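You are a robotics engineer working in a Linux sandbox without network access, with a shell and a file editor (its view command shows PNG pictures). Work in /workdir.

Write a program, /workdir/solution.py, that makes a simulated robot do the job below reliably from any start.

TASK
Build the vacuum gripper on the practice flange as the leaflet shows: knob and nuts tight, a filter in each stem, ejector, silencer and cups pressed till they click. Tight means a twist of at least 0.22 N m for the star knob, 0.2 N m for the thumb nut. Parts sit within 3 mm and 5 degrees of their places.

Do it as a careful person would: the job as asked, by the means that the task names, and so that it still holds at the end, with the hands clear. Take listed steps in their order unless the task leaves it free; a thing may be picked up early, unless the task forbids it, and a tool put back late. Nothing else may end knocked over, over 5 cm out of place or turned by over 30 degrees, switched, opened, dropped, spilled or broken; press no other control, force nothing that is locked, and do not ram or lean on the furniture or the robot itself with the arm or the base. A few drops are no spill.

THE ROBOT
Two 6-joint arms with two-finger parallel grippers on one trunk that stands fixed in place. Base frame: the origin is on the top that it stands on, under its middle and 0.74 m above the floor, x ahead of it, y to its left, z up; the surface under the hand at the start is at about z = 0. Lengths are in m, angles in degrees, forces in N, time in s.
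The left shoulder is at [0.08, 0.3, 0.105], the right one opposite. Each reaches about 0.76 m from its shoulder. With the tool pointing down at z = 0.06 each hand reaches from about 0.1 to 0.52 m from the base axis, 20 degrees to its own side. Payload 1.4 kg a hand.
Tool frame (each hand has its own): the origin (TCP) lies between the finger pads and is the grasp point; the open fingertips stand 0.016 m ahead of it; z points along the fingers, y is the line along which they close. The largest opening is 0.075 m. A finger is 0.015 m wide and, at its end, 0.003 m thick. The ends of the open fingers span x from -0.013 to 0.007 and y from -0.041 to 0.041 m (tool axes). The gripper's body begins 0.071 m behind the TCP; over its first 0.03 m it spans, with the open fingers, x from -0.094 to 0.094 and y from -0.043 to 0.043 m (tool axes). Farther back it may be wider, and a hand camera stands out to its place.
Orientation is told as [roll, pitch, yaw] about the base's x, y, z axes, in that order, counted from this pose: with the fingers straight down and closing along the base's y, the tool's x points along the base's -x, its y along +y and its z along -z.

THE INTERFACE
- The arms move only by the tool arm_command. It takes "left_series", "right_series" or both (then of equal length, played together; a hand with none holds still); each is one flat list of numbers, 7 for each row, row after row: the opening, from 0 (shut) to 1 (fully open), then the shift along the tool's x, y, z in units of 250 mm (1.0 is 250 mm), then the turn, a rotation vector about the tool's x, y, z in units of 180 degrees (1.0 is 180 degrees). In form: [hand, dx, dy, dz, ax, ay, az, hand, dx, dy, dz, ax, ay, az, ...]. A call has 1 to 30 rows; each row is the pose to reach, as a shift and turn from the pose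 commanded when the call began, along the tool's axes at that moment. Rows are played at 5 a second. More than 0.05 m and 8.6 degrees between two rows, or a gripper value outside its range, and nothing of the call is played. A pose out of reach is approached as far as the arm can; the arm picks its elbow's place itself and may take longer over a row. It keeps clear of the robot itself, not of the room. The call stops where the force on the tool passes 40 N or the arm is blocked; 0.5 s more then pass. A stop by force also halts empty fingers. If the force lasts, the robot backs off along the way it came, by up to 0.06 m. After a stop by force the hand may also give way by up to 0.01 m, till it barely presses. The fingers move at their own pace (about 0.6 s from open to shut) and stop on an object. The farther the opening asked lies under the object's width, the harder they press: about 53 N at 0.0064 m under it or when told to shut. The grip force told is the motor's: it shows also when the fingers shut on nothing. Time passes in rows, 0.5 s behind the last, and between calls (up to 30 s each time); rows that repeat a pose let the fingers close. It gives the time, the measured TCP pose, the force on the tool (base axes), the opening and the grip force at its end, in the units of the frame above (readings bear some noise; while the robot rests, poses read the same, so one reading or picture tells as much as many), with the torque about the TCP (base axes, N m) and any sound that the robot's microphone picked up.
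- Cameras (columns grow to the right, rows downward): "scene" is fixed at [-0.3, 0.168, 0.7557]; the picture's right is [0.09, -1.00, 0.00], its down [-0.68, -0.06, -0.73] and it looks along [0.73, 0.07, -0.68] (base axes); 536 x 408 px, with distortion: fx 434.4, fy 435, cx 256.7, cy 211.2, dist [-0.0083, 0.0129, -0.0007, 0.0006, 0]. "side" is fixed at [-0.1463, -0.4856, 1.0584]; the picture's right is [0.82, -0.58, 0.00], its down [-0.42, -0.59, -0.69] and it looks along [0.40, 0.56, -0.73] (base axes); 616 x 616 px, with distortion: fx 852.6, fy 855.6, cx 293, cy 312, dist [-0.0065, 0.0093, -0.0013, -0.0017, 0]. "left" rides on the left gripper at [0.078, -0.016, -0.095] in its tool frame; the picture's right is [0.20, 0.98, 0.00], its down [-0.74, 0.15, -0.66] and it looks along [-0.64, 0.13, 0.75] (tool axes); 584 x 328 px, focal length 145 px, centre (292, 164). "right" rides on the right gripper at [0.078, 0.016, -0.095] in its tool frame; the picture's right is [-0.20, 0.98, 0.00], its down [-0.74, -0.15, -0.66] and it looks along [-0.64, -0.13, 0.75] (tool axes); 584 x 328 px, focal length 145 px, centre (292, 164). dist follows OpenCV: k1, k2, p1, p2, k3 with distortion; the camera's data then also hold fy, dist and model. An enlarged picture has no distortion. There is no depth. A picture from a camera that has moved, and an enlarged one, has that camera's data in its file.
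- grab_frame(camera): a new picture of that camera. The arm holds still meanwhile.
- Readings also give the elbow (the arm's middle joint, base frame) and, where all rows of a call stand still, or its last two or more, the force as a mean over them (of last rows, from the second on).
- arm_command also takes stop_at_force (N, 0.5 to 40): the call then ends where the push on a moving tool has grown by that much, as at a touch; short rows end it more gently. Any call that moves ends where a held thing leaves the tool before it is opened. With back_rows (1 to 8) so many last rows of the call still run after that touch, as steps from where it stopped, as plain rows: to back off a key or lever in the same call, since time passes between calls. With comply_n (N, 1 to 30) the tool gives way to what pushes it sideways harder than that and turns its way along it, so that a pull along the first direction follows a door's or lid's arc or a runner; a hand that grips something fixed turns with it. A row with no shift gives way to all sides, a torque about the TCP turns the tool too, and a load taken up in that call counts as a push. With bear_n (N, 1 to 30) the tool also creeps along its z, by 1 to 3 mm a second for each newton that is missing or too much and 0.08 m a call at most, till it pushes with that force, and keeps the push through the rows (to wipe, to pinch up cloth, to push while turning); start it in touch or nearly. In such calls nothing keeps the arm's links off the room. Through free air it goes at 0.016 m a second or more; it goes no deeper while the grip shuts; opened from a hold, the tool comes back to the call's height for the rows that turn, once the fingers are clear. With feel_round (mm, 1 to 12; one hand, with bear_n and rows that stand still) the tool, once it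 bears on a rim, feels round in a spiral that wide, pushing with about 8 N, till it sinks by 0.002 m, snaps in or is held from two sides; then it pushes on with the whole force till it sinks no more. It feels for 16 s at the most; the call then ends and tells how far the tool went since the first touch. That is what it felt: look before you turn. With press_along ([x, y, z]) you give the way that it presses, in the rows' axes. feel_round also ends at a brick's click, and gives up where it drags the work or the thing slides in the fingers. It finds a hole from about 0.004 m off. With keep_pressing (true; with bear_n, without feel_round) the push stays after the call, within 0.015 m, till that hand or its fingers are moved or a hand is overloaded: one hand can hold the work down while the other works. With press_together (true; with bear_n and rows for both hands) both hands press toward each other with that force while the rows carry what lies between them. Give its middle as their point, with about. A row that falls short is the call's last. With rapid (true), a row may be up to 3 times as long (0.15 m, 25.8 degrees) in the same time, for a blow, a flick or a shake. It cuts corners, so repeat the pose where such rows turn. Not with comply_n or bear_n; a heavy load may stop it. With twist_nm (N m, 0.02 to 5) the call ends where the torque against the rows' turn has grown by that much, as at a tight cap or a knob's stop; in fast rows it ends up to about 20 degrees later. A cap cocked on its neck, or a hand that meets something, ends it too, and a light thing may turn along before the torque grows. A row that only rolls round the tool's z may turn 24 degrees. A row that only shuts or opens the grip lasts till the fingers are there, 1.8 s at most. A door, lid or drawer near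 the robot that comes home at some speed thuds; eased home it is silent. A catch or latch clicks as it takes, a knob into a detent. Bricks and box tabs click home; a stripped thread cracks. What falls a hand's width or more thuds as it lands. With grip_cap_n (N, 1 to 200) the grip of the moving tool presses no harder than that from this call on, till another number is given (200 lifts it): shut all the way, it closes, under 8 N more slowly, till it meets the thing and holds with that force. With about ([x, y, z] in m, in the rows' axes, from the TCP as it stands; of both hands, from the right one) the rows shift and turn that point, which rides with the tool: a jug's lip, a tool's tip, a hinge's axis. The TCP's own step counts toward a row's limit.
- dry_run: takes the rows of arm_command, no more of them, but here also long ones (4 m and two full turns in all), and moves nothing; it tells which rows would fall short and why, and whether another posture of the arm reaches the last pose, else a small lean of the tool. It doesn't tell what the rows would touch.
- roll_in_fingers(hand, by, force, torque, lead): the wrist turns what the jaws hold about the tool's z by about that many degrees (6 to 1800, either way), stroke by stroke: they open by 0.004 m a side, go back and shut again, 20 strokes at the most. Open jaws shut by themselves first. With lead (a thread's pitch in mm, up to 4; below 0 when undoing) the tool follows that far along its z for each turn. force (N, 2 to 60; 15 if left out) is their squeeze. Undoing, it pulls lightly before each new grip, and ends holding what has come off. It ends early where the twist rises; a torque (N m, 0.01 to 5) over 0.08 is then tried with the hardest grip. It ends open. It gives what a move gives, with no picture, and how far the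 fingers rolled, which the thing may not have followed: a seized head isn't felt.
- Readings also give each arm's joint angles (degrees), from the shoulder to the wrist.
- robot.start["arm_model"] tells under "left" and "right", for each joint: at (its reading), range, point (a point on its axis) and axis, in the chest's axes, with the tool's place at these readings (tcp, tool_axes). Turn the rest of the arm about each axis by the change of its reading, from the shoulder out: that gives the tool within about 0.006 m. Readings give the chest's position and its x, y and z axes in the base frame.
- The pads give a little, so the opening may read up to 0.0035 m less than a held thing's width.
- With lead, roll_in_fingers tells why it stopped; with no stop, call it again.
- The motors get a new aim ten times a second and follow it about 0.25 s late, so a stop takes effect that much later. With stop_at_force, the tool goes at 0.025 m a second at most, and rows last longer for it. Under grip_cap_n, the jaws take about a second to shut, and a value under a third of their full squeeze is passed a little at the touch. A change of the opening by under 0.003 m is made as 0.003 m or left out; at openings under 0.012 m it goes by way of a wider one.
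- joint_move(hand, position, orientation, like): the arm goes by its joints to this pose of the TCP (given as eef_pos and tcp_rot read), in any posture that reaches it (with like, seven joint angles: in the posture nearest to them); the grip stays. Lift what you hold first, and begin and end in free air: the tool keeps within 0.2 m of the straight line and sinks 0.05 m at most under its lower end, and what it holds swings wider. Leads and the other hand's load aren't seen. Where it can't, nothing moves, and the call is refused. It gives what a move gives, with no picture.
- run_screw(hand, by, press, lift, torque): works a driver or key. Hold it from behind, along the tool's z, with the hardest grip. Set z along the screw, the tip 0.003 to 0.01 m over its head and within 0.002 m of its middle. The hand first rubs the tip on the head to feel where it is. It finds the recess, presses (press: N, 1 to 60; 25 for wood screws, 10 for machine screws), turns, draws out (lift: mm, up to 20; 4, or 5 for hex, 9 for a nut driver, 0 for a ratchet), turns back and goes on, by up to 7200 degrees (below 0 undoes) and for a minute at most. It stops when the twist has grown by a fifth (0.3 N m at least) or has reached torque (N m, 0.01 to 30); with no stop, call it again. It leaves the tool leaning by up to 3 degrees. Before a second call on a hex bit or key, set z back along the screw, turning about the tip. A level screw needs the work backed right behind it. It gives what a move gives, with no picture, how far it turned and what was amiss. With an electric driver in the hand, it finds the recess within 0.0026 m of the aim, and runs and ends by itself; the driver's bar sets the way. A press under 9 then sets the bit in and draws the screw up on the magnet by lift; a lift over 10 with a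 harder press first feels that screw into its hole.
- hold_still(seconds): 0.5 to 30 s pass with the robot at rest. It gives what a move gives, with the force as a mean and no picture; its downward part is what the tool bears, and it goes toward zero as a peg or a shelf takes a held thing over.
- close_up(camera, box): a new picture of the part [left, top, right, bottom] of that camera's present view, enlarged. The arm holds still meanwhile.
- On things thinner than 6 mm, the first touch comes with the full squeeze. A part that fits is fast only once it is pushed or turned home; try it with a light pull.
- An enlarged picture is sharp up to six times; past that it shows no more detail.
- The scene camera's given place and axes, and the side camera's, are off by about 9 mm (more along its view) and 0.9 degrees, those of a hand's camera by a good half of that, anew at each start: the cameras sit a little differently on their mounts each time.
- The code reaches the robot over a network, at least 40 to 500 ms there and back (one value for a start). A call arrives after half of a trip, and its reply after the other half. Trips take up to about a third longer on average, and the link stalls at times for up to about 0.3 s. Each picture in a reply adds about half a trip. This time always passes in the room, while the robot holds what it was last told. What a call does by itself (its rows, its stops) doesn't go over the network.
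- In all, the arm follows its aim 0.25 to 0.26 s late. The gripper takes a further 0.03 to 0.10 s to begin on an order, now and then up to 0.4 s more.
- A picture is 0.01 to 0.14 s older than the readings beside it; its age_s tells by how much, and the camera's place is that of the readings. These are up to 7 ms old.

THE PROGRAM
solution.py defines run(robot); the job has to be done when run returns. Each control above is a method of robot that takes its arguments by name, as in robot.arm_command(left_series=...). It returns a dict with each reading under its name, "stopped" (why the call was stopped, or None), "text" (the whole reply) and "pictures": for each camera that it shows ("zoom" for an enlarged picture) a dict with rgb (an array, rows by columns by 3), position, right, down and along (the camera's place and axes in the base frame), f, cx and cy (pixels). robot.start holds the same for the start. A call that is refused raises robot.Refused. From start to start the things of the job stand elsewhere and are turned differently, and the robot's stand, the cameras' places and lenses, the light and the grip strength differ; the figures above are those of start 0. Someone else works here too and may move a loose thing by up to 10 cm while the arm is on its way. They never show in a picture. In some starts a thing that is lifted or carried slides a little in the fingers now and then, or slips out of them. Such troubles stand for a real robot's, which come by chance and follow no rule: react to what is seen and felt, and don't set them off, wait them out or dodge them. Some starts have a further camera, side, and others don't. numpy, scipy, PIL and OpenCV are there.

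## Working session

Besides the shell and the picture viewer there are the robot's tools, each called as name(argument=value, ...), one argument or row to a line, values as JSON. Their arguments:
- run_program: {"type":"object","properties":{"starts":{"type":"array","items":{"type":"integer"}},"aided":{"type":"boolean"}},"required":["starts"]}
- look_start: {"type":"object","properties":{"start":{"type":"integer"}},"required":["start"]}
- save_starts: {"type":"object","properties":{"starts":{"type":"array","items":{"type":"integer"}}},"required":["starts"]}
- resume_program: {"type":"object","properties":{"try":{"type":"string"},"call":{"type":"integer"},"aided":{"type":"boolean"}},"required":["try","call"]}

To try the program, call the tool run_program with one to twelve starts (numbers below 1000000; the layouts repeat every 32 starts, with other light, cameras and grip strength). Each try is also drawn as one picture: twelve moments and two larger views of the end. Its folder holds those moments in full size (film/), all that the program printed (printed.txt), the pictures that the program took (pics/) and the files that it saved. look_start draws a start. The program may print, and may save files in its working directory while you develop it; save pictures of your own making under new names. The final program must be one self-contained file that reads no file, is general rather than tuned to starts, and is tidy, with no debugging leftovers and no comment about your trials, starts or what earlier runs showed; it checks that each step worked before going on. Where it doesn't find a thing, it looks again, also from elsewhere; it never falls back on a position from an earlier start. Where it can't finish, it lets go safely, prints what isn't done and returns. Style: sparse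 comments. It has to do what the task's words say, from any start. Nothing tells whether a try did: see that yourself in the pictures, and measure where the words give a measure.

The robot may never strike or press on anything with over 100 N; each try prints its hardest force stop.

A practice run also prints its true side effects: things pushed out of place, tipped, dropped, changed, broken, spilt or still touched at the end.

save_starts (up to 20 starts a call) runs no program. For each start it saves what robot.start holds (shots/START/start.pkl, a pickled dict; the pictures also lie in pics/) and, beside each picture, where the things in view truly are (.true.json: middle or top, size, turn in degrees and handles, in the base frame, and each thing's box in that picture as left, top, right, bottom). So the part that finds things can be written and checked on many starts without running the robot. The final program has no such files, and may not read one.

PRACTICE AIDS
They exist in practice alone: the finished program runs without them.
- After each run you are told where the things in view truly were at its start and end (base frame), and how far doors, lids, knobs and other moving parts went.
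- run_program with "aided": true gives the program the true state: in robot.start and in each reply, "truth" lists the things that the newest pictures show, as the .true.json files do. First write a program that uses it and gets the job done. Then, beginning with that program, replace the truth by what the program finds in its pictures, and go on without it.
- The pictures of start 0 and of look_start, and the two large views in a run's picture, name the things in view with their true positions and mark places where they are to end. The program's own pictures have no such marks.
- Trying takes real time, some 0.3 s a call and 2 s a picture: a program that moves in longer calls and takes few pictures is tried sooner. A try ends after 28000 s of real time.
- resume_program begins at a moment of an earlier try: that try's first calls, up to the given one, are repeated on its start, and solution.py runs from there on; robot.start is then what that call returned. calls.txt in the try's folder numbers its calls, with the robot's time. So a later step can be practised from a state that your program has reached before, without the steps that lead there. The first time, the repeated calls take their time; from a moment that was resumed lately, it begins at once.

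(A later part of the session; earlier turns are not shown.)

```bash
cd /workdir; cat src/kin.py src/shapes.py src/vision.py
```

```text
import collections
import contextlib
import itertools
import math

import cv2
import numpy as np
from scipy.spatial.transform import Rotation

DOWN = np.diag([-1.0, 1.0, -1.0])
UP = np.array([0.0, 0.0, 1.0])


class Trouble(Exception):
    pass


# ---------------------------------------------------------------- poses and the arm's geometry

def rot(v):
    return cv2.Rodrigues(np.array(v, float))[0]


def rotvec(R):
    return Rotation.from_matrix(R).as_rotvec()


def rx(a):
    c, s = math.cos(a), math.sin(a)
    return np.array([[1, 0, 0], [0, c, -s], [0, s, c]])


def ry(a):
    c, s = math.cos(a), math.sin(a)
    return np.array([[c, 0, s], [0, 1, 0], [-s, 0, c]])


def rz(a):
    c, s = math.cos(a), math.sin(a)
    return np.array([[c, -s, 0], [s, c, 0], [0, 0, 1]])


def pose(p=(0, 0, 0), R=None):
    T = np.eye(4)
    T[:3, 3] = p
    if R is not None:
        T[:3, :3] = R
    return T


def inv(T):
    return pose(-T[:3, :3].T @ T[:3, 3], T[:3, :3].T)


def apply(T, P):
    return np.asarray(P, float) @ T[:3, :3].T + T[:3, 3]


def unit(v):
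    return np.asarray(v, float) / np.linalg.norm(v)


def wrap(a):
    return (a + math.pi) % (2 * math.pi) - math.pi


def rpy_to_R(rpy):
    return Rotation.from_euler('xyz', rpy, degrees=True).as_matrix() @ DOWN


def yaw_of(T):
    return math.atan2(T[1, 0], T[0, 0])


def lean_of(T):
    return math.acos(max(-1.0, min(1.0, T[2, 2])))


def raised(T, height):
    return pose(T[:3, 3] + height * UP, T[:3, :3])


def nudged(T, x, pivot=None):
    """A pose shifted by x[:3] and turned by x[3:] about the pivot, both in base axes."""
    pivot = T[:3, 3] if pivot is None else pivot
    R = rot(x[3:6])
    return pose(pivot + x[:3] + R @ (T[:3, 3] - pivot), R @ T[:3, :3])


def gap(A, B):
    return np.r_[B[:3, 3] - A[:3, 3], rotvec(B[:3, :3] @ A[:3, :3].T)]


def between(A, B, share):
    return nudged(A, share * gap(A, B))


def tool_axes(heading, tilt):
    """Fingers closing level, leaning by tilt from straight down toward the heading."""
    return rz(heading) @ ry(-tilt) @ DOWN


# Joint vector: turn, shoulder, elbow, wrist pitch, wrist yaw, roll; radians, the same sense on both arms.
SIDE = {'left': 1, 'right': -1}
UPPER, FORE, FORE_BEND = 0.264, 0.25224, math.atan2(0.06, 0.245)
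WRIST, HAND, CRANK = 0.074, 0.1663, 0.044
LOW = np.radians([-148, -88, 16, -88, -88, -118])
HIGH = np.radians([148, 118, 175, 88, 88, 118])


def foot(hand):
    return np.array([0.06, 0.3 * SIDE[hand], 0.105])


def camera_place(hand):
    return np.array([0.078, -0.016 * SIDE[hand], -0.095])


def joints_of(hand, angles):
    a, s = np.radians(angles), SIDE[hand]
    return np.array([-s * a[0], a[1], a[3], a[4], s * (a[5] - math.pi / 2), s * a[6]])


def chain(hand, q):
    """Points on the six joint axes, the axes, and the tool's pose."""
    R1 = rz(q[0])
    shoulder = foot(hand) + 0.02 * R1[:, 0]
    elbow = shoulder + UPPER * (R1 @ ry(q[1]))[:, 2]
    wrist = elbow + FORE * (R1 @ ry(q[1] + q[2] - FORE_BEND))[:, 2]
    R4 = R1 @ ry(q[1] + q[2] + q[3])
    cross = wrist + WRIST * R4[:, 2]
    R5 = R4 @ rx(-q[4])
    R6 = R5 @ rz(-q[5])
    T = pose(cross + R6 @ [CRANK, 0, HAND], R6)
    points = np.array([foot(hand), shoulder, elbow, wrist, cross, cross])
    axes = np.array([UP, R1[:, 1], R1[:, 1], R1[:, 1], -R4[:, 0], -R5[:, 2]])
    return points, axes, T


def forward(hand, q):
    return chain(hand, q)[2]


def inverse(hand, T):
    """Joint vector for a tool pose (limits unchecked), or None if it lies too far."""
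    R = T[:3, :3]
    c = T[:3, 3] - R @ [CRANK, 0, HAND] - foot(hand)
    q0 = math.atan2(c[1], c[0])
    L = rz(-q0) @ R
    q4 = math.asin(max(-1.0, min(1.0, L[1, 2])))
    pitch = math.atan2(L[0, 2], L[2, 2]) % (2 * math.pi)
    E = (ry(pitch) @ rx(-q4)).T @ L
    q5 = -math.atan2(E[1, 0], E[0, 0])
    r = math.hypot(c[0], c[1]) - 0.02 - WRIST * math.sin(pitch)
    h = c[2] - WRIST * math.cos(pitch)
    cos = (r * r + h * h - UPPER ** 2 - FORE ** 2) / (2 * UPPER * FORE)
    if abs(cos) > 1:
        return None
    bend = math.acos(cos)
    q1 = math.atan2(r, h) - math.atan2(FORE * math.sin(bend), UPPER + FORE * math.cos(bend))
    q2 = bend + FORE_BEND
    return np.array([q0, q1, q2, pitch - q1 - q2, q4, q5])


# ---------------------------------------------------------------- shapes of the parts (mm in, metres kept)

MM = 0.001
STEP = 1.6 * MM


def circle(x, y, z, r, step=STEP):
    a = np.linspace(0, 2 * math.pi, max(20, int(2 * math.pi * r / step)), endpoint=False)
    c, s = np.cos(a), np.sin(a)
    return np.stack([x + r * c, y + r * s, z + 0 * a], 1), np.stack([-s, c, 0 * a], 1)


def segment(a, b, step=STEP):
    a, b = np.asarray(a, float), np.asarray(b, float)
    n = max(1, int(np.linalg.norm(b - a) / step))
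    return a + np.outer((np.arange(n) + 0.5) / n, b - a), np.tile(unit(b - a), (n, 1))


def joined(curves):
    return tuple(np.concatenate(column) for column in zip(*curves))


class Round:
    """An upright turned piece, given as (radius, height) pairs from below."""

    def __init__(self, cue, profile, at=(0, 0)):
        self.cue = cue
        self.r, self.z = np.array(profile, float).T * MM
        self.x, self.y = np.array(at, float) * MM
        self.z0, self.z1 = self.z[0], self.z[-1]
        self.centre = np.array([self.x, self.y, (self.z0 + self.z1) / 2])
        self.corner = self.r.max()
        self.half = np.full(2, self.corner)
        self.size = math.hypot(self.corner, (self.z1 - self.z0) / 2)
        self.rims = [circle(self.x, self.y, z, r) for r, z in zip(self.r, self.z)]
        self.outline = joined(self.rims)

    def inside(self, P):
        return np.hypot(P[..., 0] - self.x, P[..., 1] - self.y) < np.interp(P[..., 2], self.z, self.r)

    def edges(self, eye):
        curves = list(self.rims)
        away, bearing = math.hypot(eye[0] - self.x, eye[1] - self.y), math.atan2(eye[1] - self.y, eye[0] - self.x)
        for r0, z0, r1, z1 in zip(self.r, self.z, self.r[1:], self.z[1:]):
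            reach = r0 + (r1 - r0) * (eye[2] - z0) / (z1 - z0)
            if z1 - z0 > 2.5 * MM and abs(reach) < away:
                for sign in (-1, 1):
                    a = bearing + sign * math.acos(reach / away)
                    c, s = math.cos(a), math.sin(a)
                    curves.append(segment([self.x + r0 * c, self.y + r0 * s, z0], [self.x + r1 * c, self.y + r1 * s, z1]))
        return joined(curves)


class Slab:
    """A level plate with rounded corners."""

    def __init__(self, cue, length, width, z0, z1, corner=0.0, at=(0, 0), step=2.5):
        self.cue = cue
        self.half = np.array([length, width]) * MM / 2
        self.z0, self.z1, self.corner = z0 * MM, z1 * MM, corner * MM
        self.centre = np.array([*at, (z0 + z1) / 2]) * MM
        self.size = math.hypot(*self.half, (self.z1 - self.z0) / 2)
        (a, b), (c, d) = self.half, self.half - self.corner
        curves = []
        for z in (self.z0, self.z1):
            for s in (-1, 1):
                curves += [segment([-c, s * b, z], [c, s * b, z], step * MM), segment([s * a, -d, z], [s * a, d, z], step * MM)]
            if corner > 2:
                P, T = circle(0, 0, z, self.corner)
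                curves.append((P + np.sign(P) * [c, d, 0], T))
        P, T = joined(curves)
        self.outline = P + [*self.centre[:2], 0], T

    def inside(self, P):
        d = np.maximum(np.abs(P[..., :2] - self.centre[:2]) - self.half + self.corner, 0)
        return np.hypot(d[..., 0], d[..., 1]) <= self.corner

    def edges(self, eye):
        return self.outline


class Wedge:
    """A piece of oblong section, given as rows (z, x0, x1, y0, y1)."""

    def __init__(self, cue, rows):
        self.cue = cue
        self.z, *self.sides = np.array(rows, float).T * MM
        self.z0, self.z1 = self.z[0], self.z[-1]
        x0, x1, y0, y1 = self.sides
        ribs = np.array([np.stack([x, y, self.z], 1) for x, y in ((x0, y0), (x1, y0), (x1, y1), (x0, y1))])
        self.centre = (ribs.min((0, 1)) + ribs.max((0, 1))) / 2
        self.size = np.linalg.norm(ribs - self.centre, axis=2).max()
        self.outline = joined([segment(a, b, MM) for rib in ribs for a, b in zip(rib, rib[1:])]
                              + [segment(ribs[k - 1, -1], ribs[k, -1], 0.3 * MM) for k in range(4)])

    def inside(self, P):
        x0, x1, y0, y1 = (np.interp(P[..., 2], self.z, side) for side in self.sides)
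        return (P[..., 0] > x0) & (P[..., 0] < x1) & (P[..., 1] > y0) & (P[..., 1] < y1)

    def edges(self, eye):
        return self.outline


class Shape:
    """Solid pieces, and marks: level circles (cue of their inside, x, y, z, radius)."""

    def __init__(self, solids, marks=()):
        self.solids = solids
        self.bottom, self.top = min(s.z0 for s in solids), max(s.z1 for s in solids)
        self.points = np.vstack([s.outline[0][::5] for s in solids])
        self.radius = np.hypot(self.points[:, 0], self.points[:, 1]).max()
        self.marks = []
        for cue, *place in marks:
            x, y, z, r = np.array(place, float) * MM
            P, T = circle(x, y, z, r)
            self.marks.append((cue, P, T, np.cross(T, UP)))


CORNERS = [(i, j) for i in (-1, 1) for j in (-1, 1)]
STEM_AT, STUD_AT, PORT_AT = (87, 50), 87, 45
FLANGE_TOP, FRAME_THICK, COLLAR, KEEPER_THICK, TRAY_TOP, REST_TOP = 42, 16, 4, 8, 14, 12

FINGER = [(-68, -94, 6.5, 2.5, 25), (-50, -94, 6.5, 2.5, 23), (-38, -58.5, 6.5, 2.1, 16.2), (-17.6, -35.5, 6.5, 0.75, 7.5),
          (12, -7.4, 6.5, -0.1, 2.05), (13, -6.4, 5.5, -0.1, 1.9)]


def finger(sign):
    rows = [(z, x0, x1, *sorted((sign * y0, sign * y1))) for z, x0, x1, y0, y1 in FINGER]
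    return Shape([Wedge(None, rows[:3]), Wedge('dark', rows[2:4]), Wedge('dark', rows[3:])])


# Each part's origin is the middle of the face that it rests on once built in.
SHAPES = {
    'finger+': finger(1), 'finger-': finger(-1),
    'palm': Shape([Slab(None, 106, 92, -89, -61, 0, (-44, 0)), Round(None, [(29, -165), (29, -89)], (-44, 0))]),
    'flange': Shape(
        [Slab('dark', 129.4, 99.5, 0, 7.8), Round('light', [(34, 7.8), (34, 20.6), (28, 31)]),
         Round('any', [(31.5, 34.3), (31.5, 42)]), Round('any', [(4, 42), (4, 71.4), (3.2, 72.2)]),
         Round('any', [(3, 42), (3, 52), (1.5, 54)], (0, -16))],
        [('light', 54.2 * i, 39.2 * j, 10.2, 4.4) for i, j in CORNERS] + [('any', 0, 0, 42, 31.5)]),
    'frame': Shape(
        [Slab('blue', 150, 48, 0, 16)] + [Slab('blue', 34, 136, 0, 16, 8, (s * STUD_AT, 0)) for s in (-1, 1)]
        + [Round('any', [(3, 16), (3, 39.2), (2.3, 40)], (s * STUD_AT, 0)) for s in (-1, 1)],
        [('hole', i * STEM_AT[0], j * STEM_AT[1], 16, 8.2) for i, j in CORNERS]
        + [('yellow', -PORT_AT, 0, 16.1, 13), ('blue', -PORT_AT, 0, 16.1, 6.2), ('red', PORT_AT, 0, 16.1, 15),
           ('blue', PORT_AT, 0, 16.1, 8.2), ('hole', 0, 0, 16, 4.3), ('hole', 0, -16, 16, 3.3)]),
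    'keeper': Shape([Slab('dark', 33.8, 135.7, 0, 8, 6)], [('any', 0, s * STEM_AT[1], 8, 11.4) for s in (-1, 1)] + [('hole', 0, 0, 8, 3.3)]),
    'tray': Shape([Slab('wood', 240, 100, 0, 14, step=4)]),
    'plinth': Shape([Slab(None, 74, 204, 0, 12, step=10)]),
    'leaflet': Shape([Slab(None, 428, 305, -200, 0, step=50)]),
    'wall': Shape([Slab(None, 3000, 200, 0, 1200, step=200)]),
    'stem': Shape([Round(None, [(8, -10), (8, 0)]), Round('any', [(14, 0), (14, 4)]), Round('any', [(11, 4), (11, 38.8), (9.9, 40)])],
                  [('hole', 0, 0, 39.3, 6.35), ('any', 0, 0, 4, 14)]),
    'filter': Shape([Round('white', [(5, 0), (6, 1), (6, 23), (5, 24)])]),
    'silencer': Shape([Round(None, [(6, -10), (6, 0)]), Round('yellow', [(9, 0), (9, 29.8), (7, 32)])]),
    'ejector': Shape([Round(None, [(8, -10), (8, 0)]), Round('red', [(11, 0), (11, 29.3), (9, 31.5)]),
                      Round('dark', [(6.4, 31.5), (6.4, 36.8), (5.4, 37.8)])]),
    'knob': Shape([Round('dark', [(10, 0), (10, 6)]), Round('dark', [(17.1, 6), (17.1, 16)])], [('hole', 0, 0, 16, 4.3)]),
    'nut': Shape([Round('yellow', [(8.1, 0), (8.1, 6)]), Round('yellow', [(12.1, 6), (12.6, 7), (12.6, 15), (12.1, 16)])], [('hole', 0, 0, 16, 3.3)]),
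    'cup': Shape([Round('green', [(14.9, 0), (14.9, 12), (19, 16.5), (20, 18.5), (19.8, 20.5), (13.5, 26.5), (21.5, 34.5), (21.5, 35)])]),
}


# ---------------------------------------------------------------- fitting shapes to pictures

# Weights on red, green and blue under which a thing reads higher than what lies around it; the colours come first,
# and the last two may read higher or lower.
CUES = {'blue': (-1, 0, 1), 'green': (-0.5, 1, -0.5), 'yellow': (0.5, 0.5, -1), 'wood': (1.2, 0, -1.2), 'red': (1, -1, 0),
        'dark': (-0.33, -0.33, -0.33), 'hole': (-0.4, -0.4, -0.6), 'light': (0.33, 0.33, 0.33), 'white': (0.2, 0.2, 0.8),
        'any': (0.33, 0.33, 0.33)}
CUE_NAMES = list(CUES)
DARK, WHITE, ANY = (CUE_NAMES.index(name) for name in ('dark', 'white', 'any'))


class Body:
    """A shape at a pose."""

    def __init__(self, kind, T):
        self.kind, self.T, self.shape = kind, T, SHAPES[kind]

    def pieces(self):
        return [apply(self.T, s.outline[0]) for s in self.shape.solids]


def table_white(rgb):
    px = rgb.reshape(-1, 3)[::7].astype(float)
    level = px.mean(1)
    px = px[(np.ptp(px, axis=1) < 0.25 * level) & (level > 0.55 * np.percentile(level, 90))]
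    return np.median(px, axis=0)


class View:
    def __init__(self, picture, white=None):
        self.rgb = picture['rgb']
        self.h, self.w = self.rgb.shape[:2]
        self.f = np.array([picture['f'], picture.get('fy') or picture['f']], float)
        self.c = np.array([picture['cx'], picture['cy']], float) - 0.5
        dist = picture.get('dist')
        if dist is not None and np.any(dist):
            K = np.array([[self.f[0], 0, self.c[0]], [0, self.f[1], self.c[1]], [0, 0, 1]])
            self.rgb = cv2.undistort(self.rgb, K, np.array(dist, float))
        u, _, v = np.linalg.svd(np.array([picture['right'], picture['down'], picture['along']], float).T)
        self.T = pose(picture['position'], u @ v)
        self.white = table_white(self.rgb) if white is None else white
        self.image = (self.rgb / self.white).astype(np.float32)
        self.blocked = np.zeros((self.h, self.w), bool)
        self.slopes = {}

    def pixels(self, C):
        return C[..., :2] / np.maximum(C[..., 2:], 1e-3) * self.f + self.c

    def project(self, P):
        return self.pixels(apply(inv(self.T), P))

    def rays(self, uv):
        d = (np.asarray(uv, float) - self.c) / self.f
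        return np.concatenate([d, np.ones_like(d[..., :1])], -1) @ self.T[:3, :3].T

    def on_level(self, uv, z):
        d = self.rays(uv)
        return self.T[:3, 3] + d * ((z - self.T[2, 3]) / np.minimum(d[..., 2:], -1e-3))

    def free(self, uv, margin=2):
        u, v = uv[..., 0], uv[..., 1]
        ok = (u > margin) & (v > margin) & (u < self.w - 1 - margin) & (v < self.h - 1 - margin)
        return ok & ~self.blocked[np.clip(v, 0, self.h - 1).astype(int), np.clip(u, 0, self.w - 1).astype(int)]

    def outlines(self, groups):
        """A mask of the convex outlines of groups of points."""
        mask, back = np.zeros((self.h, self.w), np.uint8), inv(self.T)
        for points in groups:
            C = apply(back, points)
            C = C[C[:, 2] > 0.02]
            if len(C) > 2:
                cv2.fillConvexPoly(mask, cv2.convexHull(np.clip(self.pixels(C), -3e4, 3e4).round().astype(np.int32)), 1)
        return mask > 0

    def slope(self, cue, blur):
        """Gradient of a cue, scaled so that a sharp step reads as its height."""
        if (cue, blur) not in self.slopes:
            g = cv2.GaussianBlur(self.image @ np.float32(CUES[CUE_NAMES[cue]]), (0, 0), blur)
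            k = 2.5 * math.hypot(blur, 1.0) / 8
            self.slopes[cue, blur] = np.dstack([cv2.Sobel(g, -1, 1, 0), cv2.Sobel(g, -1, 0, 1)]) * k
        return self.slopes[cue, blur]

    def falls(self, uv, normal, cues, blur):
        """How much each sample's cue falls along its normal; uv is samples by trials by 2."""
        out = np.zeros(uv.shape[:2], np.float32)
        for cue in np.unique(cues):
            pick = cues == cue
            g = cv2.remap(self.slope(cue, blur), uv[pick].astype(np.float32), None, cv2.INTER_LINEAR)
            n = normal[pick][:, None, :].astype(np.float32)
            along = -(g[..., 0] * n[..., 0] + g[..., 1] * n[..., 1])
            across = np.abs(g[..., 0] * n[..., 1] - g[..., 1] * n[..., 0])
            out[pick] = np.maximum((np.abs(along) if cue >= WHITE else along) - 0.7 * across, 0)
        return out


def first_hits(things, eye, dirs):
    """For rays eye + t * dirs: t of the first solid met, and a number for its thing and cue."""
    depth, owner = np.full(len(dirs), np.inf), np.full(len(dirs), -1)
    steps = np.linspace(0.002, 0.998, 24)
    for k, thing in enumerate(things):
        back = inv(thing.T)
        e, D = apply(back, eye), dirs @ back[:3, :3].T
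        dd = (D * D).sum(1)
        for solid in thing.shape.solids:
            mid = D @ (solid.centre - e) / dd
            half = solid.size ** 2 - ((e + D * mid[:, None] - solid.centre) ** 2).sum(1)
            near = np.flatnonzero((half > 0) & (mid > 0))
            if not len(near):
                continue
            d, half, mid = D[near], np.sqrt(half[near] / dd[near]), mid[near]
            dz = np.where(np.abs(d[:, 2]) < 1e-6, 1e-6, d[:, 2])
            ta, tb = (solid.z0 - e[2]) / dz, (solid.z1 - e[2]) / dz
            lo, hi = np.maximum(np.minimum(ta, tb), mid - half), np.minimum(np.maximum(ta, tb), mid + half)
            t = lo[:, None] + (hi - lo)[:, None] * steps
            t = np.where(solid.inside(e + d[:, None] * t[..., None]) & (hi > lo)[:, None], t, np.inf).min(1)
            nearer = t < depth[near]
            depth[near[nearer]] = t[nearer]
            owner[near[nearer]] = 16 * k + (CUE_NAMES.index(solid.cue) if solid.cue else 15)
    return depth, owner


def visible_edges(view, thing, scene, most=500):
    """The thing's edges that the view shows: points in its own frame, outward normals in the picture, cues."""
    things = [thing] + [t for t in scene if t is not thing]
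    eye, to_camera = view.T[:3, 3], inv(view.T) @ thing.T
    own_eye = apply(inv(thing.T), eye)
    parts = [(s.cue, *s.edges(own_eye), None) for s in thing.shape.solids if s.cue] + thing.shape.marks
    P, T = joined([p[1:3] for p in parts])
    cues = np.concatenate([np.full(len(p[1]), CUE_NAMES.index(p[0])) for p in parts])
    out = np.concatenate([np.zeros_like(p[1]) if p[3] is None else p[3] for p in parts])
    C = apply(to_camera, P)
    uv = view.pixels(C)
    keep = (C[:, 2] > 0.02) & view.free(uv)
    P, T, cues, out, C, uv = (a[keep] for a in (P, T, cues, out, C, uv))
    if not len(P):
        return P, uv, cues
    along = view.pixels(apply(to_camera, P + 1e-4 * T)) - uv
    normal = along[:, ::-1] * [1, -1] / (np.linalg.norm(along, axis=1, keepdims=True) + 1e-9)
    side = normal * (0.45 * MM * view.f[0] / C[:, 2:])
    depth, owner = first_hits(things, eye, view.rays(np.concatenate([uv - side, uv + side])))
    depth, owner = depth.reshape(2, -1), owner.reshape(2, -1)
    is_mark = out.any(1)
    mine = owner == cues
    grain = 5 * MM * C[:, 2] / np.linalg.norm(C, axis=1)
    behind = np.where(mine[0], depth[1], depth[0]) > C[:, 2] - 0.3 * grain
    front = np.where(mine[0], depth[0], depth[1]) > C[:, 2] - 2 * grain
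    beyond = np.where(mine[0], owner[1], owner[0])
    beyond = np.where(beyond < 0, 15, beyond % 16)
    outline = (mine[0] != mine[1]) & behind & front & ((beyond != cues) | (cues == ANY))
    keep = np.where(is_mark, (depth.min(0) > C[:, 2] - 0.5 * grain) & (own_eye[2] > P[:, 2]), outline)
    outward = ((view.pixels(apply(to_camera, P + 1e-4 * out)) - uv) * normal).sum(1) > 0
    borrow = ~is_mark & np.isin(cues, (DARK, WHITE)) & (beyond < DARK)
    normal = normal * np.where(np.where(is_mark, outward, mine[0]) != borrow, 1, -1)[:, None]
    cues = np.where(borrow, beyond, cues)
    keep = np.flatnonzero(keep)
    if len(keep) > most:
        keep = keep[np.linspace(0, len(keep) - 1, most).astype(int)]
    return P[keep], normal[keep], cues[keep]


def pixel_motion(view, P):
    """Pixels of world points and their change with the points' places."""
    C = apply(inv(view.T), P)
    A = np.zeros((len(P), 2, 3))
    A[:, 0, 0], A[:, 1, 1] = view.f[0] / C[:, 2], view.f[1] / C[:, 2]
    A[:, :, 2] = -view.f * C[:, :2] / C[:, 2:] ** 2
    return view.pixels(C), A @ view.T[:3, :3].T


def twist_motion(A, arms):
    return np.concatenate([A, np.cross(arms[:, None, :], A)], 2)


def strength(fall):
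    fall = np.maximum(fall - 0.02, 0)
    return fall / (fall + 0.08)


def search(view, uv, normal, cues, J, trials=1500):
    """The change x (unit normal prior) whose pixel shifts J x put the most samples on edges."""
    rng = np.random.default_rng(0)
    if len(uv) > 260:
        pick = np.linspace(0, len(uv) - 1, 260).astype(int)
        uv, normal, cues, J = uv[pick], normal[pick], cues[pick], J[pick]
    _, gain, axes = np.linalg.svd(J.reshape(-1, J.shape[2]) / math.sqrt(len(J)), full_matrices=False)
    X = rng.normal(size=(trials, len(gain))) * np.where(np.arange(len(gain)) < 2, 1.3, 0.8) @ axes
    X[0] = 0
    blur = min([b for b in (1, 1.5, 2, 3, 4, 6) if b > gain[0] / 8] + [8])
    while True:
        moved = uv[:, None] + np.moveaxis(J @ X.T, 2, 1)
        score = strength(view.falls(moved, normal, cues, blur)).mean(0) - 0.004 * (X * X).sum(1)
        best = X[np.argsort(-score)[:12]]
        if blur == 1 and len(X) < trials:
            return best[0]
        scatter = np.minimum(1.0 * blur / np.maximum(gain, 1e-6), 0.5)
        X = np.repeat(best, 40, 0) + (rng.normal(size=(480, len(gain))) * scatter) @ axes
        X[::40] = best
        blur = max([b for b in (1.5, 2, 3, 4, 6) if b < 0.7 * blur] + [1])


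def settle(view, uv, normal, cues, J, x, pulls):
    """Robust least squares from the change x on: the new x, its covariance, and which samples lie on edges."""
    offsets = np.arange(-5, 5.01, 0.5)
    fall = view.falls(uv[:, None] + normal[:, None] * offsets[:, None], normal, cues, 1)
    a, b, c = fall[:, :-2], fall[:, 1:-1], fall[:, 2:]
    peak = np.where((b >= a) & (b > c) & (b > 0.35 * fall.max(1, keepdims=True)), strength(b), 0)
    where = offsets[1:-1] + 0.25 * (a - c) / np.minimum(a - 2 * b + c, -1e-6)
    N = (normal[:, :, None] * J).sum(1)
    share = min(1.0, 60 / len(uv))
    step = np.zeros(len(x))
    rows = np.arange(len(uv))
    for width in (2.5, 2.0, 1.5, 1.2, 1.0, 1.0):
        like = peak / (1 + ((where - (N @ step)[:, None]) / width) ** 2) ** 2
        k = like.argmax(1)
        weight, target = like[rows, k] * pulls, np.where(like[rows, k] > 0, where[rows, k], 0)
        H = N.T @ (N * (weight * share / 0.5 ** 2)[:, None]) + np.eye(len(x))
        step = np.linalg.solve(H, N.T @ (weight * share / 0.5 ** 2 * target) - x)
    found = (peak[rows, k] > 0.25) & (np.abs(target - N @ step) < 1.5)
    return x + step, np.linalg.inv(H), found


class Fit:
    """Moves bodies by spread @ x (six rows each: shift and turn; x is unit normal) till their edges meet the picture's.
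    A body's support is the share of its visible edges that were found; bodies with little support don't pull."""

    def __init__(self, view, bodies, spread, others=(), wide=True):
        self.view, self.bodies, scene = view, bodies, list(bodies) + list(others)
        self.spreads = spread.reshape(len(bodies), 6, -1)
        self.starts = [b.T for b in bodies]
        self.x, self.cov = np.zeros(spread.shape[1]), np.eye(spread.shape[1])
        self.support, self.count = np.zeros(len(bodies)), np.zeros(len(bodies), int)
        pulls = np.ones(len(bodies))
        for turn in range(3):
            if turn < 2:
                self.edges = [visible_edges(view, b, scene) for b in bodies]
            uv, normal, cues, J, whose = self.samples()
            if len(uv) < 8:
                return
            if turn == 0 and wide:
                self.place(search(view, uv, normal, cues, J))
                continue
            x, self.cov, self.found = settle(view, uv, normal, cues, J, self.x, pulls[whose])
            self.place(x)
            self.count = np.bincount(whose, minlength=len(bodies))
            self.support = np.bincount(whose, self.found, len(bodies)) / np.maximum(self.count, 1)
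            pulls = self.support > 0.25

    def sound(self):
        pulls = self.support > 0.25
        found = self.support[pulls] @ self.count[pulls]
        return found >= max(20, 0.55 * self.count[pulls].sum(), 0.25 * self.count.sum())

    def place(self, x):
        self.x = x
        for body, start, spread in zip(self.bodies, self.starts, self.spreads):
            body.T = nudged(start, spread @ x)

    def samples(self):
        out = []
        for k, (body, spread, (P, normal, cues)) in enumerate(zip(self.bodies, self.spreads, self.edges)):
            P = apply(body.T, P)
            uv, A = pixel_motion(self.view, P)
            out.append((uv, normal, cues, twist_motion(A, P - body.T[:3, 3]) @ spread, np.full(len(P), k)))
        return joined(out)


def spread(xy=0.0, z=0.0, tilt=0.0, yaw=0.0):
    """Spread of a pose, from mm and degrees."""
    return np.diag([xy * MM, xy * MM, z * MM, *np.radians([tilt, tilt, yaw])])
```

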